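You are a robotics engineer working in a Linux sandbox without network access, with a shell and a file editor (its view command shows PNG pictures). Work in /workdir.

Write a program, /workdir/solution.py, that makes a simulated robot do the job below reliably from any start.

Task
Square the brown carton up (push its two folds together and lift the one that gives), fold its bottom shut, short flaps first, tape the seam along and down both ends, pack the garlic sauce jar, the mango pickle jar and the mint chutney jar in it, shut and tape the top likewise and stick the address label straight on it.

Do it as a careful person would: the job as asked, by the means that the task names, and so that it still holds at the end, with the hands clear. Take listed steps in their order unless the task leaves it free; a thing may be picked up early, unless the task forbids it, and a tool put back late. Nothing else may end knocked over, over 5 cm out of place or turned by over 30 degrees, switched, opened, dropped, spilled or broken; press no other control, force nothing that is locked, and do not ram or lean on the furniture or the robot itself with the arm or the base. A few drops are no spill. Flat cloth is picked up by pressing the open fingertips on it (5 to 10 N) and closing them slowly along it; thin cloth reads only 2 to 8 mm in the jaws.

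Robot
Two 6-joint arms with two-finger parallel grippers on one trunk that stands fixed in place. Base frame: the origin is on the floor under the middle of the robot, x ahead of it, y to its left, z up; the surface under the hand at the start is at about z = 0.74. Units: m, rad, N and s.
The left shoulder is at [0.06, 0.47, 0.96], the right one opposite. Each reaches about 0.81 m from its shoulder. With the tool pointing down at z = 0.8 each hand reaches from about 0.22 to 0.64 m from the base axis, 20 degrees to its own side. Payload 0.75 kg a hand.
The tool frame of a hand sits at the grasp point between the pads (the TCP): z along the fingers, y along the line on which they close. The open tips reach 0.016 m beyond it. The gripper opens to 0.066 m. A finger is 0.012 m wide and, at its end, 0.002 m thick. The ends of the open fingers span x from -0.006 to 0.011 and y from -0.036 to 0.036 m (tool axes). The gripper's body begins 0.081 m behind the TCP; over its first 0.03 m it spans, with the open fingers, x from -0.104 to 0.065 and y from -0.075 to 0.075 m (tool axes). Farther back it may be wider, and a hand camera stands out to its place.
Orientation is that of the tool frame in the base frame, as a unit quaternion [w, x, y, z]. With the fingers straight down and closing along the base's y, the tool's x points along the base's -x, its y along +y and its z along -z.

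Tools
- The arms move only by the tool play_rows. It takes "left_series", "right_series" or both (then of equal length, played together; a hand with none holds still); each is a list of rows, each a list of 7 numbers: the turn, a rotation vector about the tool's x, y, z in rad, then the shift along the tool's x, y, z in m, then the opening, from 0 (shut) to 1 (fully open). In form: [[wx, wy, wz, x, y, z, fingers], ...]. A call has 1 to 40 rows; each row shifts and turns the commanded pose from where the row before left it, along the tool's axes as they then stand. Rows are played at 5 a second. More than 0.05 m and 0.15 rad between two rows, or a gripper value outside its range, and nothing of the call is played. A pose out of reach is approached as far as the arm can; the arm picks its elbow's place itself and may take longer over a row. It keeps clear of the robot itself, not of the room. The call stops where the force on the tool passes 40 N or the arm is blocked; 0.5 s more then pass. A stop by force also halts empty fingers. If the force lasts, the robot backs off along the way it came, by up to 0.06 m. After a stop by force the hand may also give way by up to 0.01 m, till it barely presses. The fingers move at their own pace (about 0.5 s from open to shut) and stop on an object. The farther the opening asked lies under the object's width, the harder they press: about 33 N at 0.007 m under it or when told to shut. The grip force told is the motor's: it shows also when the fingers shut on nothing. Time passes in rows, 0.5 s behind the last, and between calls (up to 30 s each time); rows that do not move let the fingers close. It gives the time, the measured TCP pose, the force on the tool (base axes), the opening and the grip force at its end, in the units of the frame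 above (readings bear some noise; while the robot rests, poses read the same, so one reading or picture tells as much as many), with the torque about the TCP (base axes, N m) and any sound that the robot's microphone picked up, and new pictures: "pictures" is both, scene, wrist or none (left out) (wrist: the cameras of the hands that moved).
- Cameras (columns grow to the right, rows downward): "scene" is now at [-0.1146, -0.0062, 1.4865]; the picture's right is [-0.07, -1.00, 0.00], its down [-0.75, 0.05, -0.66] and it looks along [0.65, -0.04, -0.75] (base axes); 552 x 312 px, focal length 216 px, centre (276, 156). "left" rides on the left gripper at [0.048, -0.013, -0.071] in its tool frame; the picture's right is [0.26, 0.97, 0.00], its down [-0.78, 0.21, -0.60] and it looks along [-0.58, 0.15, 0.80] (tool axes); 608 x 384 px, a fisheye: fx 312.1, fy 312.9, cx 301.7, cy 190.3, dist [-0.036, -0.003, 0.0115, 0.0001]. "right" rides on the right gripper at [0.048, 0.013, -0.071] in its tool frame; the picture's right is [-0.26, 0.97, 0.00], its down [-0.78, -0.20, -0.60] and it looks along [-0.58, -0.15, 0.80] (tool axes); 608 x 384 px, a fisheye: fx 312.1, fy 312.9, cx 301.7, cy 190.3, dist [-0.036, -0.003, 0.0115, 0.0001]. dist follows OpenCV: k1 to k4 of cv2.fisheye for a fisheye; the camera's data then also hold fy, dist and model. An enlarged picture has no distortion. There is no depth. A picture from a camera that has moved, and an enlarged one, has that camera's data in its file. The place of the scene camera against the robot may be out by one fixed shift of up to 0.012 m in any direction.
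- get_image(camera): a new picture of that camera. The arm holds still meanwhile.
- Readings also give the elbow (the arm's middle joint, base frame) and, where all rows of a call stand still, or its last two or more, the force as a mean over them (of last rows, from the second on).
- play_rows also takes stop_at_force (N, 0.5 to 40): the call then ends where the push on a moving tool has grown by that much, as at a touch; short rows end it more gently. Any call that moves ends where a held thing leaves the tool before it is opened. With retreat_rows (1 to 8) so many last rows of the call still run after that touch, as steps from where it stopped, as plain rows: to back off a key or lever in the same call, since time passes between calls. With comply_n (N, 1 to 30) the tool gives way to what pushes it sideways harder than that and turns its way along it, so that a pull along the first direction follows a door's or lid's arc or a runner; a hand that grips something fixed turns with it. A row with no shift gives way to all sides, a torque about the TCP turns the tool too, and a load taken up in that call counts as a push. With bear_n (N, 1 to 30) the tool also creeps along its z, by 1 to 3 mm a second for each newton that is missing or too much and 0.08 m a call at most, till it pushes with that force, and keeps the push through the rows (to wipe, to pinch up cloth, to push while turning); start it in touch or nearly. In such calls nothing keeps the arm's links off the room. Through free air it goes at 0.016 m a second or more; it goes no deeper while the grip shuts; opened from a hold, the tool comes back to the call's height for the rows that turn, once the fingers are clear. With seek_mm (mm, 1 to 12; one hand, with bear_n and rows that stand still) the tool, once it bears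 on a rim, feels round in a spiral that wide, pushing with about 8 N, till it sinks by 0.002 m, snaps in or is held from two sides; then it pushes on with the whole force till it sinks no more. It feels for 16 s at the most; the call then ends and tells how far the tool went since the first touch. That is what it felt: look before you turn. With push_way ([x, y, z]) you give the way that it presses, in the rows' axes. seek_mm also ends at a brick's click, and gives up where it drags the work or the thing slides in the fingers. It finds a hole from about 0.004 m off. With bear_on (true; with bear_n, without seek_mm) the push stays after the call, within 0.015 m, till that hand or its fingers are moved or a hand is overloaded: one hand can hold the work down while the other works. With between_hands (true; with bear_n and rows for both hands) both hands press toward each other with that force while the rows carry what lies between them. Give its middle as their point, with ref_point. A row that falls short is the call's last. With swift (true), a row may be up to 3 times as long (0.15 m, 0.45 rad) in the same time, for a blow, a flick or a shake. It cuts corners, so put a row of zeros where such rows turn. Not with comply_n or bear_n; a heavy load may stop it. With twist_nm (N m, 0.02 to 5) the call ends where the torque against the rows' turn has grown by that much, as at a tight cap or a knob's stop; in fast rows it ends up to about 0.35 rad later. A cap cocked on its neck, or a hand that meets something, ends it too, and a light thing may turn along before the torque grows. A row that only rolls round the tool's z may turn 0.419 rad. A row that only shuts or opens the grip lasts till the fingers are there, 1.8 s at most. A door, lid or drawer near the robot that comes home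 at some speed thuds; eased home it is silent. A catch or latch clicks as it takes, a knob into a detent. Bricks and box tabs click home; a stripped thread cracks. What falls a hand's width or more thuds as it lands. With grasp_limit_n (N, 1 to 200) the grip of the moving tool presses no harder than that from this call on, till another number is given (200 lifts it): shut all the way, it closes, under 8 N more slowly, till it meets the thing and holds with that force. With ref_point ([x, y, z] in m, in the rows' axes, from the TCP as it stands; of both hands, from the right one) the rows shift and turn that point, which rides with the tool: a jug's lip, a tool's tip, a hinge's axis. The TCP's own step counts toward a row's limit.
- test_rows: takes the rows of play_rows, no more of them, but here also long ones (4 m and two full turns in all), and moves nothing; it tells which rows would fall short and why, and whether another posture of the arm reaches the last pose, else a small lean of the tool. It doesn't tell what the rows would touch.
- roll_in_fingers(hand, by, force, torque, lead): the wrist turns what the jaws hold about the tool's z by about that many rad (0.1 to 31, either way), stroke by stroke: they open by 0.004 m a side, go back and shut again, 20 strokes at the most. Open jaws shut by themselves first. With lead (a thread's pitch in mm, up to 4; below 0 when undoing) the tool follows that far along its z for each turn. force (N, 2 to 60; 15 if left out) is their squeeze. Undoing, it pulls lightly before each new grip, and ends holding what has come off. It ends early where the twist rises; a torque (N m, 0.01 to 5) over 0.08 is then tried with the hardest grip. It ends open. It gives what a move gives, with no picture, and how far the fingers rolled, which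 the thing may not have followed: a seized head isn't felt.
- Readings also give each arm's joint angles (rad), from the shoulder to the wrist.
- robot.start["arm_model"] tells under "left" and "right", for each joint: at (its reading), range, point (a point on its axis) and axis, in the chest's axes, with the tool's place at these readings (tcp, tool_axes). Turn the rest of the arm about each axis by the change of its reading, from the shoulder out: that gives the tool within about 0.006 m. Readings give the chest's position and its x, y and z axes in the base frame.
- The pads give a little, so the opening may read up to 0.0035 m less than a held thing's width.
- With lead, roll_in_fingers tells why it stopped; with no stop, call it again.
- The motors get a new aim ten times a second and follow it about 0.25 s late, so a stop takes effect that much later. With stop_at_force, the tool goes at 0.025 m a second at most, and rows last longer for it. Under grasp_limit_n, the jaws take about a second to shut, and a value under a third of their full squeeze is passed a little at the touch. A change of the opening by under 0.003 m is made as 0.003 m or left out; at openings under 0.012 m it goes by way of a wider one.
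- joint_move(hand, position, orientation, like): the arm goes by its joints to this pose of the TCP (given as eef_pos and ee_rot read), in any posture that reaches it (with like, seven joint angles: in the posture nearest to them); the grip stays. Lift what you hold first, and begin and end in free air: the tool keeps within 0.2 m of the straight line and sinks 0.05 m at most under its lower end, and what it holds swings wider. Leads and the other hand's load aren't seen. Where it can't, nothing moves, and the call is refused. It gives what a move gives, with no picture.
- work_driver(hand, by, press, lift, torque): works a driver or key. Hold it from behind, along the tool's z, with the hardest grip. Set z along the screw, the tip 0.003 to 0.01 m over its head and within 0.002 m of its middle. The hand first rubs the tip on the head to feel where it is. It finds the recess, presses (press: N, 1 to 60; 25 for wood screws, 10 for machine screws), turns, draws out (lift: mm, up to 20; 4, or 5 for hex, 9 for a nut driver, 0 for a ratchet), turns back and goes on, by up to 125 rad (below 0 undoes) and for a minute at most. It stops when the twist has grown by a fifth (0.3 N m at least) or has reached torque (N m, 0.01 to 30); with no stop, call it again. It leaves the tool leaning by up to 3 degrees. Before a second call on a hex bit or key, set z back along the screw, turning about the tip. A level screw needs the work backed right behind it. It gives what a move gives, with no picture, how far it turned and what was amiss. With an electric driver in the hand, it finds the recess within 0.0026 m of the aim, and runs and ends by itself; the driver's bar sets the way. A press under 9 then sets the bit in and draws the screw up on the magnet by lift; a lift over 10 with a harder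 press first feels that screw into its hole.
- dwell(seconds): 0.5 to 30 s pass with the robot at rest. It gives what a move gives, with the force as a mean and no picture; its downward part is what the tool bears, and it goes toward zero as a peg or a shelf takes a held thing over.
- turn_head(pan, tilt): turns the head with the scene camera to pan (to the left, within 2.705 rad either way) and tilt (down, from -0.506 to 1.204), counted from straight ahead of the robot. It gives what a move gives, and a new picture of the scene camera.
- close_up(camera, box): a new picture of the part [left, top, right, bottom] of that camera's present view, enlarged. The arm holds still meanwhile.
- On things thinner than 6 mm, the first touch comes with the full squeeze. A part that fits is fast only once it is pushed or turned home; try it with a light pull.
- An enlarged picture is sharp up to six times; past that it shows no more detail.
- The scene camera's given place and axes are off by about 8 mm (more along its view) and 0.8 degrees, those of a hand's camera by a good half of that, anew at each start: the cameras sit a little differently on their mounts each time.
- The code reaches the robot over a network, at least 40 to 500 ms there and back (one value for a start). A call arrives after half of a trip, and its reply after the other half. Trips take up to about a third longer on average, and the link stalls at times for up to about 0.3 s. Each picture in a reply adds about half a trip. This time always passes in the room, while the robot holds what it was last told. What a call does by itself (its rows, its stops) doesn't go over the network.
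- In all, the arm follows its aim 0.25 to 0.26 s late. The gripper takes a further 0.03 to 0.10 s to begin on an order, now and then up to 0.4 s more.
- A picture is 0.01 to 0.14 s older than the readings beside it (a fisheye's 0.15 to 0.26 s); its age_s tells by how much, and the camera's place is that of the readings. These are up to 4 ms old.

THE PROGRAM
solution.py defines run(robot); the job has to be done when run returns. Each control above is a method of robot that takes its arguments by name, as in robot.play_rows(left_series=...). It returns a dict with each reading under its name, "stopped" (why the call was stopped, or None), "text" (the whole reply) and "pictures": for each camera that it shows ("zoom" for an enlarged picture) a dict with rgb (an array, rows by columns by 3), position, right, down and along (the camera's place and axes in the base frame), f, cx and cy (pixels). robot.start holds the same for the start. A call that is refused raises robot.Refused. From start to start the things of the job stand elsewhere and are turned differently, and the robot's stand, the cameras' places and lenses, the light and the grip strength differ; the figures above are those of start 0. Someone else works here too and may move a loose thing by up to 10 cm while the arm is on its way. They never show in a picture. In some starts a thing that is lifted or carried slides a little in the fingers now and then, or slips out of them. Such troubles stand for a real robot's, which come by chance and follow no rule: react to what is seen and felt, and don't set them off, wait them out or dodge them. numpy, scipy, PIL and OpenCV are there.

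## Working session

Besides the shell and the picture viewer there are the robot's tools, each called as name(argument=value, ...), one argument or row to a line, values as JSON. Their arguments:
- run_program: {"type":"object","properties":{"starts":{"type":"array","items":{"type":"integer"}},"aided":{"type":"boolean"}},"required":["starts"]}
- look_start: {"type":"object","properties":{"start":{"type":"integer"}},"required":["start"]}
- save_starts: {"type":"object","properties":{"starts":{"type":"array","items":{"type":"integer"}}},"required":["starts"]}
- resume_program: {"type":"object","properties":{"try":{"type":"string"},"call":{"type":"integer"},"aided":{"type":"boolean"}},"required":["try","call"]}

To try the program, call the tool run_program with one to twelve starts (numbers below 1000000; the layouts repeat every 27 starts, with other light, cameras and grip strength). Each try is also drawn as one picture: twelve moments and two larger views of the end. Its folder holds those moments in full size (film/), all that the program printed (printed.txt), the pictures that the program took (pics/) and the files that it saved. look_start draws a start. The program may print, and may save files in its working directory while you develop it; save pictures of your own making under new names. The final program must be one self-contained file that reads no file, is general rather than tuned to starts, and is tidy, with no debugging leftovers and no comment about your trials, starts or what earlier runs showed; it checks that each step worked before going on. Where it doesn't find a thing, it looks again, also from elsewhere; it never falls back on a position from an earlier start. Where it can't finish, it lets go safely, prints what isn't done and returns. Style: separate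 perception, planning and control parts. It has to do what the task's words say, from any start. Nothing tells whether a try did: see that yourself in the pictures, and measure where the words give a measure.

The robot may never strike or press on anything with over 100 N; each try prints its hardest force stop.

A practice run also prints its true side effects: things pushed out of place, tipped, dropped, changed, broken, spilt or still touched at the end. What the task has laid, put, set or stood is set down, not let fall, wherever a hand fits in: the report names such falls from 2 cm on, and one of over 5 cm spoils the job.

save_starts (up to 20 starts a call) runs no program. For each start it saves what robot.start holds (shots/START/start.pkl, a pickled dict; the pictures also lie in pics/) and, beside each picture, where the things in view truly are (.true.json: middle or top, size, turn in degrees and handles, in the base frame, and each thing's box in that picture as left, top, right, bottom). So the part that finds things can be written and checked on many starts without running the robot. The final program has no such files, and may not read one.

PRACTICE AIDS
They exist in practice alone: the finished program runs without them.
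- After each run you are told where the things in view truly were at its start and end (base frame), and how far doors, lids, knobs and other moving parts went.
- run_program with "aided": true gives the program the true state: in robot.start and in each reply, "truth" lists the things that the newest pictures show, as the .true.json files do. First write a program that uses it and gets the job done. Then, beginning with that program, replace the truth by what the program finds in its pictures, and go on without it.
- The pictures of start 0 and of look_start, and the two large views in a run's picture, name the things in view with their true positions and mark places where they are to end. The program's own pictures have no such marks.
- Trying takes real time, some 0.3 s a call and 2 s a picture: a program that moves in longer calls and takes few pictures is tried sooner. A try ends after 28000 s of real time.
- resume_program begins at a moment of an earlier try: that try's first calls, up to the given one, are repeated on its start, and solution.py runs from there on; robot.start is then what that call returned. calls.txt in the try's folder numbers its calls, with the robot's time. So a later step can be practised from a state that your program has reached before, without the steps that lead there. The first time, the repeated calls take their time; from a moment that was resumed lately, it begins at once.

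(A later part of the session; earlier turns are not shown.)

```bash
cd /workdir; cat src/g_job.py
```

```text
from b_control import *
from f_table import *

# ======================================================================
# Control: moving about the table
# ======================================================================

class Worker:
    """Moves the hands about the table without touching what is known to be on it."""

    def __init__(self, robot):
        self.arms = Arms(robot)
        self.eyes = Eyes(robot, self.arms)
        self.table = Table(self.eyes)

    def balls(self, hand, q=None, opening=0.0):
        arm = self.arms.arm[hand]
        return arm_balls(hand, arm.aim if q is None else q, max(opening, self.arms.gap(hand) / JAW), arm.load)

    def routes(self, goals, grips):
        """Free routes to these joint angles for one arm after the other, in the order given."""
        blocks = self.table.all_blocks() + [TABLE_TOP]
        where, routes = {h: self.arms.arm[h].aim for h in HANDS}, {}
        for h, goal in goals:
            other = self.balls(OTHER[h], where[OTHER[h]], grips[OTHER[h]])

            def gap(q):
                balls = self.balls(h, q, grips[h])
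                return min(room_gap(balls, blocks), own_gap(h, balls), ball_gap(balls, other))

            routes[h], where[h] = find_route(where[h], goal, gap), goal
        return routes

    def go(self, left=None, right=None, grips=None):
        """Bring the arms to these joint angles by free ways, together where that is safe. Fingers that hold something stay shut."""
        goals = [(h, q) for h, q in zip(HANDS, (left, right)) if q is not None]
        grips = {h: arm.opening if arm.holds else (grips or {}).get(h, arm.opening) for h, arm in self.arms.arm.items()}
        try:
            routes = self.routes(goals, grips)
        except Trouble:
            routes = self.routes(goals[::-1], grips)
        swept = [np.vstack([self.balls(h, q, grips[h]) for a, b in zip([self.arms.arm[h].aim] + r, r) for q in between(a, b, 0.2)])
                 for h, r in routes.items()]
        for turn in [routes] if len(routes) == 2 and ball_gap(*swept) > 0.02 else [{h: r} for h, r in routes.items()]:
            self.arms.swing(**turn, grips=grips)

    def away(self, hand):
        return np.abs(self.arms.arm[hand].aim - postures(hand, HOME[hand])[0]).max() > 0.1

    def home(self, *hands):
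        self.go(**{h: postures(h, HOME[h])[0] for h in hands or HANDS if self.away(h)})

    def start(self, *ways, exact=True):
        """Bring the hands to where these ways begin."""
        self.go(**{way.hand: way.path[0] for way in ways}, grips={way.hand: way.grips[0] for way in ways})
        for way in ways if exact else ():
            self.arms.settle(way.hand, within=0.002, tries=3)

    def lead(self, ways, first, last=None, speed=0.06):
        """Lead the hands through a stretch of their ways."""
        self.arms.trace(**{way.hand: way.poses[first:last] for way in ways}, speed=speed, grips={way.hand: way.grips[first:last] for way in ways})

    def press(self, hand, T, force):
        """Touch down at a pose and bear on it."""
        self.arms.trace(**{hand: [T] + self.arms.bearing(hand, [T], -force * Z)}, speed=0.045)

    def approach(self, plan, find, hover):
        """Bring a hand along its way to a thing, up to the pose hover(way). It looks again as it goes, since things get moved."""
        way = plan()
        for _ in range(4):
            self.start(way)
            hand, moved = way.hand, find(way.hand)
            way = plan()
            if moved < 0.02 and np.abs(way.path[0] - self.arms.arm[hand].aim).max() < 0.2:
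                self.arms.move(**{hand: hover(way)}, speed=0.12)
                self.arms.settle(hand)
                if find(hand) < 0.007:
                    return way
                self.arms.move(**{hand: way.poses[0]}, speed=0.12)
                way = plan()
        raise Trouble("a thing does not stay where it is seen")

    def meet_carton(self, plan, exact=True):
        """Bring the hands to the start of the first ways that a plan gives. If the carton is moved meanwhile, plan again."""
        table = self.table
        for _ in range(3):
            before, ways = table.carton, plan()
            self.start(*ways[:2], exact=exact)
            if table.carton_is_still():
                return ways
            self.home()
            table.find_carton()
            if alike(before.K, table.carton.K):
                self.start(*ways[:2], exact=exact)
                return ways
        raise Trouble("the carton does not stay where it is seen")

    def withdraw(self, *hands):
        """Draw hands back and up from wherever they are, together."""
        arms, ways = self.arms, {}
        arms.rest(*hands)
        for hand in hands:
            if arms.arm[hand].holds in (None, "carton"):
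                arms.release(hand, min(arms.gap(hand) / JAW + 0.3, 1.0))
            T, q = arms.aim(hand), arms.arm[hand].aim
            for back, up in ((0.02 if arms.arm[hand].holds else 0.05, 0.08), (0.02, 0.1), (0.05, 0.05), (0.0, 0.06), (0.03, 0.02)):
                poses = [T] + [shifted(T, -back * T[:3, 2] + rise * Z) for rise in (0.005, up)]
                path = joint_path(hand, q, [blend(a, b, t) for a, b in zip(poses, poses[1:]) for t in np.linspace(0.1, 1, 10)], 0.01, 0.3)
                if path and hand not in ways:
                    ways[hand] = poses[1:]
        if ways:
            arms.trace(**ways, speed=0.08)


class Roller:
    """Leads the tape gun's roller over the carton. It feels where the card truly is, and hears the tape come off the roll."""

    def __init__(self, arms, lid, grip):
        self.arms, self.lid, self.grip = arms, lid, grip
        self.spot, self.felt, self.gap = apply(np.linalg.inv(grip), ROLLER), np.zeros(3), arms.gap("right")

    def lead(self, keys, speed=0.05):
        self.arms.trace(right=[shifted(T, self.felt) for T in self.lid.stroke(self.grip, keys)[0]], speed=speed)

    def roll(self, key, times=1.0, feel=True):
        """Go to one key of the way and push there so many times as hard as it says. Gives how often tape was heard to stick.

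        The gun prises the jaws apart when it is pushed as hard as they can hold."""
        arms, ((T,), (push,)) = self.arms, self.lid.stroke(self.grip, [key])
        arms.heard = []
        for _ in range(3):
            goal = shifted(T, self.felt)
            arms.trace(right=arms.bearing("right", [goal], push * times, self.spot), speed=0.04)
            off, prised = arms.spot("right", self.spot) - apply(goal, self.spot), arms.gap("right") - self.gap
            deeper = off @ unit(push) if push.any() else 0.0
            if prised > 0.002 or np.linalg.norm(self.felt) > 0.035 or np.linalg.norm(off) > 0.02 + abs(deeper):
                raise Trouble("the gun's roller does not run as it should")
            if not feel or -0.0025 < deeper < (0.0025 if prised < 0.00025 else 1.0):
                break
            self.felt = self.felt + unit(push) * np.clip(deeper, -0.006, 0.012)
        return arms.heard.count("rip")

    def lay_wall(self, keys):
        """Roll along a wall; once more and harder if not all three lengths of tape stick. Gives how many have."""
        rips, felt = self.roll(keys[0]), self.felt
        rips += sum(self.roll(key) for key in keys[1:])
        if rips < 3:
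            rips += sum(self.roll(key, 1.3) for key in keys[-2::-1] + keys[1:])
        self.felt = felt
        return rips

    def lay_top(self, keys):
        """Roll along the seam, a length of tape at a time, and push harder where none sticks."""
        for key in keys:
            if not self.roll(key, feel=key != self.lid.TOP[-1]):
                self.roll(key, 1.4, feel=key != self.lid.TOP[-1])


# ======================================================================
# Control: the job
# ======================================================================

class Job(Worker):
    """The steps of the job. Each goes by what is seen, so it can be taken again after trouble."""

    def __init__(self, robot):
        super().__init__(robot)
        self.gun_place = self.gun_grip = self.jar_slant = self.label_flip = None
        self.below_fold, self.chance = 0.001, np.random.default_rng(1)

    def steps(self):
        return [("looking the table over", self.look_round), ("squaring the carton up", self.square_up),
                ("folding the bottom shut", self.fold), ("taping the bottom", self.tape),
                ("turning the carton over", self.turn_over), ("packing the jars", self.pack),
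                ("folding the top shut", self.fold), ("taping the top", lambda: self.tape(last=True)),
                ("sticking the label on", self.stick_label)]

    def run(self):
        steps = self.steps()
        for i, (name, step) in enumerate(steps):
            if not self.attempt(name, step):
                self.give_up()
                return print("Not done: " + ", ".join(name for name, _ in steps[i:]))
        print("The carton is packed, taped and labelled.")

    def attempt(self, name, step, tries=5):
        for turn in range(tries):
            try:
                if turn:
                    self.recover()
                step()
                return True
            except (Trouble, self.arms.robot.Refused) as trouble:
                print(f"Trouble in {name}: {trouble}")
        return False

    def let_go(self):
        """Get clear, and put down what the hands hold where it came from."""
        if any(map(self.away, HANDS)):
            self.withdraw(*filter(self.away, HANDS))
        for hand, name in zip(HANDS, self.arms.held()):
            if name in self.table.jars:
                self.home(OTHER[hand])
                self.stand_jar(hand, self.table.jars[name], self.jar_slant)
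            elif name == "tape gun":
                self.lay_gun(self.table.gun)
        self.home()

    def recover(self):
        self.let_go()
        if self.table.carton is not None:
            self.table.find_all()

    def give_up(self):
        try:
            self.let_go()
            if self.gun_place is not None and apart(self.table.gun, self.gun_place)[0] > 0.03:
                self.take_gun()
                self.lay_gun(self.gun_place)
                self.home()
        except (Trouble, self.arms.robot.Refused) as trouble:
            print(f"Trouble in letting go: {trouble}")

    # ---- looking round

    def look_round(self):
        """Find the things, and from views of the flat carton learn where the cameras and hands truly are."""
        arms, eyes, table = self.arms, self.eyes, self.table
        self.home()
        eyes.open()
        table.survey()
        calibration = eyes.calibration
        calibration.seen_carton = table.carton
        calibration.add("scene", None, table.view_of_carton())
        for hand in HANDS:
            arms.set_zero(hand, np.zeros(6))
            for _ in range(3):
                for q in plan_views(hand, calibration.mount(hand), table.carton.middle(), table.all_blocks(), self.balls(OTHER[hand]), self.chance):
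                    self.go(**{hand: q})
                    arms.dwell(0.5)
                    calibration.add(hand, eyes.joints(hand), eyes.look(hand))
                if calibration.count(hand) >= 6:
                    break
            self.home(hand)
        calibration.drop_strays()
        table.survey()
        if not alike(table.carton.K, calibration.carton().K, 0.4) or min(map(calibration.count, HANDS)) < 5:
            raise Trouble("the views of the carton do not agree")
        for hand in HANDS:
            arms.set_zero(hand, calibration.zero(hand))
        self.gun_place = table.gun

    # ---- moving the carton

    def bring(self, station):
        """See that the carton is where a kind of work can be done on it."""
        table, least = self.table, 0.75 * station.enough
        for _ in range(4):
            if station.merit(table.carton, table.blocks(), table.edge) > least:
                return
            goal, merit = station.place(table.carton, table.blocks(), table.edge)
            if merit < 0.6 * station.enough and self.move_gun_aside():
                continue
            if merit <= 0:
                raise Trouble("there is no place for the carton where the hands can work on it")
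            self.carry(goal)
            least = min(0.05, merit / 2)
        raise Trouble("the carton does not come to its place")

    def carry(self, goal):
        """Bring the carton to a goal: flat, under the fingertips; else by a flap."""
        arms, table = self.arms, self.table
        ways = self.meet_carton(lambda: plan_move(table.carton, goal, table.blocks()), exact=not table.carton.flat())
        if table.carton.flat():
            arms.move(*(shifted(way.poses[1], 0.01 * Z) for way in ways), speed=0.08)
            arms.trace(*(arms.bearing(way.hand, way.poses[1:2], -7.0 * Z) for way in ways), speed=0.045)
            table.expect(goal, table.carton)
            arms.trace(*(arms.bearing(way.hand, way.poses[2:-1], -7.0 * Z) for way in ways), speed=0.06)
        else:
            way, hand = ways[0], ways[0].hand
            arms.move(**{hand: way.poses[1]}, speed=0.08)
            arms.grasp(hand, "carton", 0.0012, 0.006)
            table.expect(goal.upright(), table.carton)
            arms.trace(**{hand: [shifted(T, 0.004 * Z) for T in way.poses[1:-1]]}, speed=0.12)
            arms.move(**{hand: way.poses[-2]}, speed=0.05)
            arms.release(hand, way.grips[0])
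        arms.move(**{way.hand: way.poses[-1] for way in ways}, speed=0.1)
        self.home()
        table.find_carton()

    def turn_over(self):
        """Lay the carton on its side between both hands, then stand it on its shut end."""
        arms, table = self.arms, self.table
        if table.carton.stands() and min(table.carton.lower) < 45:
            goal = plan_turning(table.carton, table.blocks(), table.edge)
            end = goal.but(K=shifted(goal.K, 0.005 * Z))
            ways = self.meet_carton(lambda: plan_roll(table.carton.path_to(end, -90), table.blocks()))
            pushes = np.array([c.K[:3, 0] * 10.0 * (gap == 0) for c, gap in squeeze_steps(table.carton.path_to(end, -90))])
            table.expect(goal, table.carton)
            arms.trace(*(arms.bearing(way.hand, way.poses, side * pushes)[1:] for way, side in zip(ways, (1, -1))), speed=0.07)
            self.home()
            table.find_carton()
            if table.carton.stands():
                raise Trouble("the carton has not turned")
        self.bring(PACKING)

    # ---- squaring up

    def square_up(self):
        table = self.table
        for _ in range(6):
            if table.carton.square > 76:
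                return
            if table.carton.flat():
                self.bring(SQUARING)
            tube = self.meet_carton(lambda: plan_squaring(table.carton, table.blocks()), exact=False)[0].note
            square = table.carton.square
            table.expect(*tube.outcomes(table.carton))
< truncated lines 319-320 >
...ift_fold(tube) if square < 25 else (square, 0.0)
            if reached:
                self.bend(tube, reached)
            else:
                self.withdraw(*HANDS)
            self.home()
            table.find_carton(0.06)
        raise Trouble("the carton does not stay square")

    def touch_folds(self, tube, square):
        """Feel for the table beside both folds. Then hold the right fingertip just under its fold and slide the carton against it."""
        arms = self.arms
        arms.move(*tube.beside(0.02))
        for depth in (0.005, 0.009, 0.013):
            arms.move(*tube.beside(-depth), speed=0.04)
            if min(arms.miss(h)[2] for h in HANDS) > 0.0025:
                break
        left, right = (arms.spot(h, tube.TIPS[h])[2] - TABLE for h in HANDS)
        fold = HINGE_LONG * X + tube.right_fold(square) + (right - (self.below_fold if square < 25 else 0.008)) * Z
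        arms.move(tube.left([-0.012, 0, left - 0.002]), tube.right([HINGE_LONG + HINGE_SHORT + 0.012, 0, fold[2] + 0.012]), speed=0.1)
        arms.move(right=tube.right(fold + 0.01 * X), speed=0.03)
        arms.settle("right", along=Z, within=0.0008, tries=8)
        arms.rest("right")
        arms.move(left=tube.left([0.017, 0, left - 0.002]), speed=0.03)
        arms.rest("left")
        tube.align(*(arms.spot(h, tube.TIPS[h]) for h in HANDS), square)

    def lift_fold(self, tube):
        """Push the folds together and lift the right one till the carton gives. Gives the angle and the squeeze that it took, or None.

        A fingertip that is too high slips over the fold, and one that is too low lifts the carton as a stiff plate."""
        arms = self.arms

        def span():
            return np.linalg.norm(np.subtract(*(arms.spot(h, tube.TIPS[h]) for h in HANDS)))

        flat = span()
        for square, squeeze in tube.LIFT:
            arms.move(right=tube.hands(square, 0, squeeze)[1], speed=0.03)
            if flat - span() > tube.span(FLAT) - tube.span(square) + 0.013:
                self.below_fold = min(self.below_fold + 0.001, 0.004)
                return None
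            if square > 18 and flat - span() > 0.007:
                return square, squeeze
        self.below_fold = max(self.below_fold - 0.0012, -0.002)
        arms.move(right=tube.hands(3, 0, 0.0)[1], speed=0.05)
        return None

    def bend(self, tube, reached):
        """Bend the walls well past square, since they spring back, and ease them off."""
        arms, last = self.arms, np.array([reached[0], 0, reached[1], 0, 0])
        for key in [key for key in tube.BEND if key[0] > reached[0] + 5] + list(tube.EASE):
            arms.follow(*zip(*(tube.hands(*k) for k in np.linspace(last, key, 6)[1:])))
            last = key
            if key == tube.BEND[-1]:
                arms.dwell(2)
        for hands, speed in zip(tube.leave(), (0.04, 0.15)):
            arms.move(*hands, speed=speed)

    # ---- folding

    def fold(self):
        """Fold the upper flaps, the short ones first. The long ones are left ajar over them."""
        table = self.table
        for _ in range(7):
            upper = table.carton.upper if table.carton.stands() else OPEN
            shorts, longs = (upper[LEFT], upper[RIGHT]), (upper[FAR], upper[NEAR])
            if min(longs) > 39 and min(shorts) > 55:
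                return
            if min(shorts) < 30:
                self.bring(FOLDING)
                self.fold_shorts()
            elif min(shorts) < 55 or min(longs) < 12 or max(longs) < 27:
                self.bring(FOLDING)
                self.hook_longs()
            else:
                self.fold_longs()
            self.home()
            table.find_carton()
        raise Trouble("the flaps do not stay down")

    def fold_shorts(self):
        table = self.table
        ways = self.meet_carton(lambda: plan_shorts(table.carton, table.blocks()))
        table.expect(table.carton.but(upper=(0, 55, 0, 55)), table.carton)
        self.lead(ways, 1)

    def hook_longs(self):
        """Hold the short flaps down and tip the far flap over them, from both ends. Then crease both long flaps, so that they keep them down."""
        arms, table, over = self.arms, self.table, 2 + Lid.ROLLS
        left, right, near = self.meet_carton(lambda: plan_hooks(table.carton, table.blocks()))
        table.expect(table.carton.but(upper=(38, 85, table.carton.upper[NEAR], 85)), table.carton)
        self.lead((left, right), 1, 2)
        arms.trace(*(arms.bearing(way.hand, way.poses[2:over], -10.0 * Z) for way in (left, right)), speed=0.04,
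                   grips={way.hand: way.grips[2:over] for way in (left, right)})
        self.lead([right], over, over + 2, 0.04)
        arms.grasp("right", "carton", 0.0012, 0.006)
        self.lead([left], over)
        self.start(near)
        self.lead([near], 1, 2)
        arms.grasp("left", "carton", 0.0012, 0.006)
        table.expect(table.carton.folded(NEAR, 35), table.carton)
        arms.trace(near.poses[2:-2], right.poses[over + 2:-2], speed=0.05)
        for way in (near, right):
            arms.release(way.hand, way.grips[-2])
        self.lead((near, right), -2)

    def fold_longs(self):
        table = self.table
        if merit_of(lambda: plan_longs(table.carton, table.blocks())) < 0.05:
            self.bring(FOLDING)
        ways = self.meet_carton(lambda: plan_longs(table.carton, table.blocks()))
        table.expect(table.carton.but(upper=AJAR), table.carton)
        self.lead(ways, 1, 4, 0.05)
        if max(np.linalg.norm(self.arms.miss(h)) for h in HANDS) > 0.018:
            self.arms.trace(*(way.poses[2::-1] for way in ways), speed=0.05)
            self.home()
            table.find_carton()
            self.bring(FOLDING)
            return self.hook_longs()
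        self.lead(ways, 4, -1, 0.05)
        self.lead(ways, -1)

    # ---- jars

    def take_jar(self, hand, name, slant):
        arms, table = self.arms, self.table

        def plan():
            return best_way(plan_jar(hand, table.jars[name], slant, table.all_blocks(but=table.jars), table.jar_posts(but=[name])), "the " + name)

        way = self.approach(plan, lambda hand: table.find_jar(name, hand), lambda way: shifted(way.poses[1], 0.035 * Z))
        arms.move(**{hand: way.poses[1]}, speed=0.06)
        arms.grasp(hand, name, 0.034, 0.045, held_balls(jar_grip(slant), JAR_BALLS))
        self.jar_slant = slant
        arms.move(**{hand: way.poses[0]}, speed=0.1)

    def set_jar(self, way, foot):
        """Set the jar down on this spot and leave it. Gives whether it is seen to stand there."""
        arms, hand, name = self.arms, way.hand, self.arms.arm[way.hand].holds
        self.go(**{hand: way.path[0]})
        arms.trace(**{hand: way.poses[1:-1] + [shifted(way.poses[-1], 0.05 * Z)]}, speed=0.12)
        arms.settle(hand)
        arms.move(**{hand: shifted(way.poses[-1], -0.002 * Z)}, speed=0.04)
        arms.release(hand, way.grips[0])
        self.table.note_jar(name, foot)
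        arms.move(**{hand: shifted(way.poses[-1], 0.035 * Z)}, speed=0.08)
        stands = self.table.jar_stands(foot, hand)
        arms.trace(**{hand: way.poses[-2::-1]}, speed=0.12)
        return stands

    def stand_jar(self, hand, foot, slant):
        table = self.table
        self.set_jar(best_way(plan_jar(hand, foot, slant, table.all_blocks(but=table.jars), table.jar_posts()), "stand a jar down"), foot)

    def pack(self):
        """Put the jars in with the right hand. Those that are too far for it, the left hand stands nearer first."""
        table = self.table
        while table.jars:
            self.bring(PACKING)
            name = min(table.jars, key=lambda n: np.linalg.norm(table.jars[n] - SHOULDER["right"]))
            slant = plan_packing(table.carton, table.blocks(), len(table.packed))[0].note[0]
            others = table.all_blocks(but=table.jars)
            if merit_of(lambda: plan_jar("right", table.jars[name], slant, others, table.jar_posts(but=[name]))[:1]) < 0.35:
                relay = plan_relay(table.spots(), slant, table.all_blocks(but=[name, "board"]))
                self.take_jar("left", name, 20)
                self.stand_jar("left", relay, 20)
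                self.home()
            self.take_jar("right", name, slant)
            way, = self.meet_carton(lambda: plan_packing(table.carton, table.blocks(), len(table.packed), slant))
            if not self.set_jar(way, way.note[1]):
                raise Trouble(f"the {name} is in the carton, but is not seen to stand")
            self.home()
            table.find_carton()

    # ---- taping

    def find_gun(self, hand):
        """Find the gun again. If someone has moved it, the place that it belongs in has moved with it."""
        old, moved = self.table.gun, self.table.find_gun(hand)
        if moved > 0.02:
            self.gun_place = pose(self.gun_place[:3, 3] + self.table.gun[:3, 3] - old[:3, 3], self.table.gun[:3, :3] @ old[:3, :3].T @ self.gun_place[:3, :3])
        return moved

    def take_gun(self):
        arms, table = self.arms, self.table
        way = self.approach(lambda: plan_gun(table.gun, GUN_GRIP, table.all_blocks(but=["tape gun"])), self.find_gun, lambda way: way.poses[1])
        arms.move(right=way.poses[2], speed=0.05)
        arms.grasp("right", "tape gun", 0.019, 0.025, held_balls(GUN_GRIP, GUN_BALLS))
        felt = np.linalg.inv(table.gun) @ arms.pose("right")
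        self.gun_grip = pose([felt[0, 3], GUN_GRIP[1, 3], felt[2, 3]], GUN_GRIP[:3, :3])
        arms.arm["right"].burden = (GUN_WEIGHT, apply(np.linalg.inv(self.gun_grip), [0.02, 0, 0]))
        arms.trace(right=way.poses[1::-1], speed=0.1)

    def lay_gun(self, place):
        arms, table = self.arms, self.table
        way = plan_gun(place, self.gun_grip, table.all_blocks())
        self.go(right=way.path[0])
        arms.move(right=way.poses[1], speed=0.1)
        arms.move(right=way.poses[2], speed=0.04)
        arms.arm["right"].burden = None
        arms.move(right=way.poses[2])
        arms.release("right", way.grips[0])
        table.gun = place
        arms.trace(right=way.poses[1::-1], speed=0.1)
        table.find_gun("right")

    def move_gun_aside(self):
        """Make room by laying the gun farther off for the time being. False if it is there already."""
        place = plan_gun_aside(self.gun_place, self.table.blocks(but=["tape gun"]))
        if self.table.gun[1, 3] < place[1, 3] + 0.025:
            return False
        self.take_gun()
        self.lay_gun(place)
        self.home()
        self.table.find_carton()
        return True

    def hold_lid(self, way):
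        self.start(way)
        self.press("left", way.poses[1], 20.0)

    def leave_lid(self, way):
        self.arms.trace(left=way.poses[::-1], speed=0.06)
        self.home("left")

    def show_gun(self):
        """Hold the gun over the carton and see how it lies in the hand, since it droops when it is lifted. Gives the grip."""
        table = self.table
        self.meet_carton(lambda: plan_stroke(table.carton, self.gun_grip, table.blocks()), exact=False)
        return table.find_grip(self.gun_grip)

    def lay_strip(self):
        """Lay one strip from the right wall over the seam to the left wall. Gives how many lengths were heard to stick on each wall."""
        arms, table = self.arms, self.table
        grip = self.show_gun()
        _, holder, steadier = plan_taping(table.carton, grip, table.blocks())
        lid = Lid(table.carton)
        roller = Roller(arms, lid, grip)
        roller.lead(lid.COME[:1], 0.15)
        table.expect(table.carton.but(upper=SHUT), table.carton)
        self.hold_lid(holder)
        roller.lead(lid.COME[1:], 0.08)
        arms.settle("right", 0.01 * lid.T[:3, 0])
        right = roller.lay_wall(lid.UP)
        roller.lead(lid.ROUND)
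        roller.lay_top(lid.TOP[:lid.TACKS])
        self.leave_lid(holder)
        roller.lay_top(lid.TOP[lid.TACKS:])
        self.hold_lid(steadier)
        roller.lead(lid.OVER)
        arms.settle("right", 0.008 * Z)
        left = roller.lay_wall(lid.DOWN)
        roller.lead(lid.LEAVE, 0.08)
        self.leave_lid(steadier)
        return right, left

    def tape(self, last=False):
        """Tape the seam and down both ends. Where the strip has not stuck, another is laid over it."""
        table, walls = self.table, (0, 0)
        for needed in (3, 2, 2):
            self.bring(TAPING)
            self.take_gun()
            walls = np.maximum(walls, self.lay_strip())
            self.lay_gun(self.gun_place if last else table.gun)
            self.home()
            table.find_carton()
            top, left = table.find_tape()
            if top.all() and min(walls[0], max(walls[1], left.sum())) >= needed:
                break
        else:
            raise Trouble("the tape has not stuck all along")
        table.expect(table.carton.but(upper=SHUT))
        if last and not alike(table.gun, self.gun_place, 2.5):
            self.take_gun()
            self.lay_gun(self.gun_place)
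            self.home()

    # ---- label

    def peel_label(self):
        arms, table = self.arms, self.table
        way = self.approach(lambda: plan_peel(table.label, table.all_blocks(but=["label"])), table.find_label, lambda way: way.poses[1])
        arms.move(left=way.poses[2], speed=0.04)
        arms.grasp("left", "label", 0.0, 0.002, np.array([[0, 0, z, 0.035] for z in (0.03, 0.07)]))
        for T in way.poses[3:]:
            arms.move(left=T, speed=0.03)
        self.label_flip = way.note[1]
        if table.label_at(table.label, 0.01, 0) is not None:
            arms.release("left", way.grips[0])
            raise Trouble("the label has not come off")

    def stick_label(self):
        """Lay the label on one long flap with the left hand, and press it on with the right."""
        arms, table = self.arms, self.table
        if arms.arm["left"].holds != "label":
            self.peel_label()
        presses = []

        def plan():
            lay, *presses[:] = plan_label(table.carton, self.label_flip, table.blocks())
            return [lay]

        lay, = self.meet_carton(plan)
        press = presses[0]
        arms.move(left=lay.poses[1])
        arms.settle("left")
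        arms.arm["left"].hold(None)
        arms.trace(left=lay.poses[2:5], speed=0.04)
        self.start(press)
        self.press("right", press.poses[1], 8.0)
        arms.trace(right=press.poses[2:4], speed=0.05)
        self.press("right", press.poses[4], 8.0)
        arms.follow(left=[lay.poses[5]] * 3, grips={"left": lay.grips[5]})
        arms.move(left=lay.poses[6], speed=0.03)
        arms.move(left=lay.poses[7], speed=0.08)
        self.home("left")
        arms.trace(right=press.poses[5:7], speed=0.05)
        self.press("right", press.poses[7], 8.0)
        arms.move(right=press.poses[8], speed=0.06)
        self.home()
        table.confirm_label(lay.note)


def run(robot):
    Job(robot).run()
```

```bash
cd /workdir; cat src/b_control.py
```

```text
from a_geometry import *

# ======================================================================
# Control
# ======================================================================

ROW_SHIFT, ROW_TURN, ROWS_PER_CALL = 0.049, 0.147, 40


def read_pose(reading, hand):
    w, x, y, z = reading[hand + "_ee_rot"]
    return pose(reading[hand + "_eef_pos"], Rotation.from_quat([x, y, z, w]).as_matrix())


class Arm:
    """What one arm has been told, where it is meant to be, its joints' zero errors and the state of their friction."""

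    def __init__(self, hand):
        self.hand = hand
        self.command = None
        self.aim = None
        self.way = np.zeros(6)
        self.trim = np.zeros(6)
        self.zero = np.zeros(6)
        self.opening = 1.0
        self.hold(None)

    def hold(self, name, load=None, burden=None):
        """Note what the hand holds, the balls that fill it, and its weight with the spot where that acts."""
        self.holds, self.load, self.burden = name, load, burden

    def command_for(self, q):
        """The pose to command so that the joints come to rest at q."""
        self.way = np.clip(self.way + (q - self.aim) / 0.002, -1, 1)
        self.aim = q
        sag, band = joint_lag(self.hand, q)
        if self.burden:
            weight, spot = self.burden
            sag -= weight * jacobian(self.hand, q, spot)[2] / JOINT_STIFFNESS
        wanted = q - self.zero - sag + self.way * band - self.trim
        return forward(self.hand, np.clip(wanted, JOINT_LOW + 0.005, JOINT_HIGH - 0.005))


class Arms:
    """Moves both arms along joint paths and makes up for their sag and friction."""

    def __init__(self, robot):
        self.robot = robot
        self.reading = robot.start
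        self.arm = {h: Arm(h) for h in HANDS}
        self.heard = []
        for h in HANDS:
            self.arm[h].opening = min(1.0, self.gap(h) / JAW)
            self.anchor(h)

    # ---- readings

    def take(self, reply):
        if "left_eef_pos" in reply:
            self.reading = reply
        for sounds in re.findall(r"heard: (.*)", reply["text"]):
            self.heard += sounds.split(", ")
        return reply

    def read_joints(self, hand):
        return np.array(self.reading[hand + "_joint angles"])[[0, 1, 3, 4, 5, 6]]

    def joints(self, hand):
        return self.read_joints(hand) + self.arm[hand].zero

    def pose(self, hand):
        return forward(hand, self.joints(hand))

    def set_zero(self, hand, zero):
        arm = self.arm[hand]
        arm.aim, arm.zero = arm.aim + zero - arm.zero, zero

    def spot(self, hand, spot):
        return apply(self.pose(hand), spot)

    def aim(self, hand):
        return forward(hand, self.arm[hand].aim)

    def miss(self, hand):
        """From where the tool is meant to be to where it is."""
        return self.pose(hand)[:3, 3] - self.aim(hand)[:3, 3]

    def held(self):
        return [arm.holds for arm in self.arm.values()]

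    def gap(self, hand):
        return self.reading[hand + "_finger_gap"]

    # ---- motion

    def send(self, hand, T, q):
        """Send an arm by its joints to a pose and the joint angles that go with it, both as they are read."""
        x, y, z, w = Rotation.from_matrix(T[:3, :3]).as_quat()
        self.take(self.robot.joint_move(hand=hand, position=T[:3, 3].tolist(), orientation=[w, x, y, z], like=np.insert(q, 2, 0.0).tolist()))
        self.arm[hand].command = T

    def anchor(self, hand):
        """Make the arm's commanded pose known again by sending it to where it is."""
        arm = self.arm[hand]
        arm.command = read_pose(self.reading, hand)
        with contextlib.suppress(self.robot.Refused):
            self.send(hand, arm.command, self.read_joints(hand))
        arm.aim, arm.way = self.joints(hand), np.zeros(6)

    def play(self, paths, **options):
        """Play lists of (joint angles, opening), one for each moving hand."""
        rows, steps_of_rows = {h: [] for h in paths}, []
        for i in range(max(map(len, paths.values()))):
            steps = {h: path[min(i, len(path) - 1)] for h, path in paths.items()}
            goals = {h: self.arm[h].command_for(q) for h, (q, _) in steps.items()}
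            spans = [apart(self.arm[h].command, T) for h, T in goals.items()]
            parts = int(max(max(d / ROW_SHIFT, a / ROW_TURN) for d, a in spans)) + 1
            steps_of_rows += [i] * parts
            for h, goal in goals.items():
                arm = self.arm[h]
                arm.opening = float(np.clip(steps[h][1], 0, 1))
                for k in range(parts):
                    T = blend(arm.command, goal, 1 / (parts - k))
                    D = np.linalg.inv(arm.command) @ T
                    rows[h].append([*rot_log(D[:3, :3]).tolist(), *D[:3, 3].tolist(), arm.opening])
                    arm.command = T
        for i in range(0, len(steps_of_rows), ROWS_PER_CALL):
            series = {h + "_series": r[i:i + ROWS_PER_CALL] for h, r in rows.items()}
            reply = self.take(self.robot.play_rows(**series, **options))
            short = re.search(r"(\w+) hand out of reach.*?row (\d+)", reply["text"])
            if reply["stopped"] or short:
                for h in paths:
                    self.anchor(h)
                row = self._judge_stop(reply["stopped"], paths) if reply["stopped"] else int(short[2])
                step = steps_of_rows[min(i + row, len(steps_of_rows) - 1)]
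                rest = {h: path[min(step, len(path) - 1):] for h, path in paths.items()}
                if not reply["stopped"]:
                    rest[short[1]] = self._pass_straight_wrist(short[1], rest[short[1]])
                return self.play(rest, **options)

    def _pass_straight_wrist(self, hand, path):
        """Rows can stick where the wrist is straight. Go on by the joints till it is bent again, and give the rest of the path."""
        arm, bent = self.arm[hand], [i for i, (q, _) in enumerate(path) if abs(q[4]) > 0.15]
        if abs(arm.aim[4]) > 0.2 or not bent:
            raise Halted("a pose was out of reach")
        q = path[bent[0]][0]
        self.send(hand, arm.command_for(q), q - arm.zero)
        return path[bent[0]:]

    def _judge_stop(self, reason, hands):
        """The row to go on from, if it is only that something has left fingers which were not meant to hold it."""
        row = re.search(r"row (\d+)", reason)
        if not row or "left the tool" not in reason:
            raise Halted(reason.split(";")[0])
        for h in hands:
            if self.arm[h].holds and OTHER[h] + " hand" not in reason:
                lost = self.arm[h].holds
                self.arm[h].hold(None)
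                raise Slipped(f"the {lost} has slipped out of the {h} hand")
        return int(row[1])

    def solve(self, hand, poses):
        """The joint path through these poses from the arm's present aim."""
        q, path = self.arm[hand].aim, []
        for T in poses:
            q = inverse(hand, drawn_in(hand, T), q)
            if not within_limits(q, 0.0):
                raise Trouble(f"the {hand} hand cannot reach {T[:3, 3].round(3)}")
            path.append(q)
        return path

    def bearing(self, hand, poses, forces, spot=(0, 0, TIP)):
        """The poses to lead the soft arm through so that a spot of the tool, stopped at the poses given, presses with these forces."""
        forces = np.broadcast_to(forces, (len(poses), 3))
        return [forward(hand, q + force @ jacobian(hand, q, spot)[:3] / JOINT_STIFFNESS) for q, force in zip(self.solve(hand, poses), forces)]

    def follow(self, left=None, right=None, grips=None, **options):
        """Lead the hands through lists of poses, a row for each; grips holds an opening or a list of them."""
        paths = {}
        for h, poses in zip(HANDS, (left, right)):
            grip = (grips or {}).get(h)
            if poses is None and grip is None:
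                continue
            qs = self.solve(h, poses) if poses is not None else [self.arm[h].aim]
            grip = self.arm[h].opening if grip is None else grip
            paths[h] = list(zip(qs, np.broadcast_to(grip, len(qs))))
        self.play(paths, **options)

    def move(self, left=None, right=None, speed=0.2, grips=None, **options):
        """Move the hands along straight lines, so that they arrive together."""
        goals = {h: [T] for h, T in zip(HANDS, (left, right)) if T is not None}
        self.trace(**goals, speed=speed, grips=grips, **options)

    def trace(self, left=None, right=None, speed=0.2, grips=None, **options):
        """Lead the hands through lists of poses of equal length, on straight lines between them; grips may hold such lists too."""
        ways = {h: [self.aim(h)] + list(poses) for h, poses in zip(HANDS, (left, right)) if poses is not None}
        lines, marks = {h: [] for h in ways}, [0]
        for i in range(len(next(iter(ways.values()))) - 1):
            spans = [apart(w[i], w[i + 1]) for w in ways.values()]
            n = int(max(max(d * 5 / speed, a / 0.13) for d, a in spans)) + 1
            for h, w in ways.items():
                lines[h] += [blend(w[i], w[i + 1], (k + 1) / n) for k in range(n)]
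            marks.append(marks[-1] + n)
        grips = {h: g if np.isscalar(g) else np.interp(np.arange(marks[-1]) + 1, marks, [self.arm[h].opening, *g])
                 for h, g in (grips or {}).items()}
        self.follow(**lines, grips=grips, **options)

    def swing(self, left=None, right=None, grips=None):
        """Move the arms by their joints, through lists of joint angles."""
        paths = {}
        for h, stops in zip(HANDS, (left, right)):
            if stops is None:
                continue
            q, path = self.arm[h].aim, []
            self.arm[h].trim = np.zeros(6)
            for goal in stops:
                samples = [forward(h, q + (goal - q) * t) for t in np.linspace(0, 1, 11)]
                pace = max(max(d / 0.04, a / 0.13) for d, a in map(apart, samples, samples[1:])) * 10
                n = int(max(pace, np.abs(goal - q).max() / 0.2)) + 1
                path += [q + (goal - q) * (i + 1) / n for i in range(n)]
                q = goal
            paths[h] = [(q, (grips or {}).get(h, self.arm[h].opening)) for q in path]
        self.play(paths)

    def grip(self, left=None, right=None, **options):
        wanted = {h: g for h, g in zip(HANDS, (left, right)) if g is not None}
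        self.play({h: [(self.arm[h].aim, g)] for h, g in wanted.items()}, **options)

    def settle(self, hand, back=0.01 * Z, within=0.0015, along=None, tries=4):
        """Bring a hand in free air to its aim: learn what it misses by, draw back and come again."""
        arm, goal = self.arm[hand], self.aim(hand)
        for _ in range(tries):
            miss = self.miss(hand)
            if (np.linalg.norm(miss) if along is None else abs(miss @ along)) < within:
                return True
            arm.trim += 0.7 * (self.joints(hand) - arm.aim)
            self.follow(**{hand: [shifted(goal, back * k) for k in (1, 0.4, 0)]})
        return False

    def grasp(self, hand, name, least, most, load=None, burden=None):
        """Shut the fingers on a thing whose width lies between these bounds."""
        opening = self.arm[hand].opening
        self.grip(**{hand: 0.0})
        if not least <= self.gap(hand) <= most:
            self.grip(**{hand: opening})
            raise Trouble(f"the {hand} hand has missed the {name}")
        self.arm[hand].hold(name, load, burden)

    def release(self, hand, opening):
        self.arm[hand].hold(None)
        self.grip(**{hand: opening})

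    def dwell(self, seconds):
        self.take(self.robot.dwell(seconds=seconds))

    def rest(self, *hands):
        """Let hands stay where they are, held by their joints' friction and pressing on nothing."""
        for h in hands:
            self.arm[h].aim, self.arm[h].way = self.joints(h), np.zeros(6)
        self.play({h: [(self.arm[h].aim, self.arm[h].opening)] for h in hands})
```

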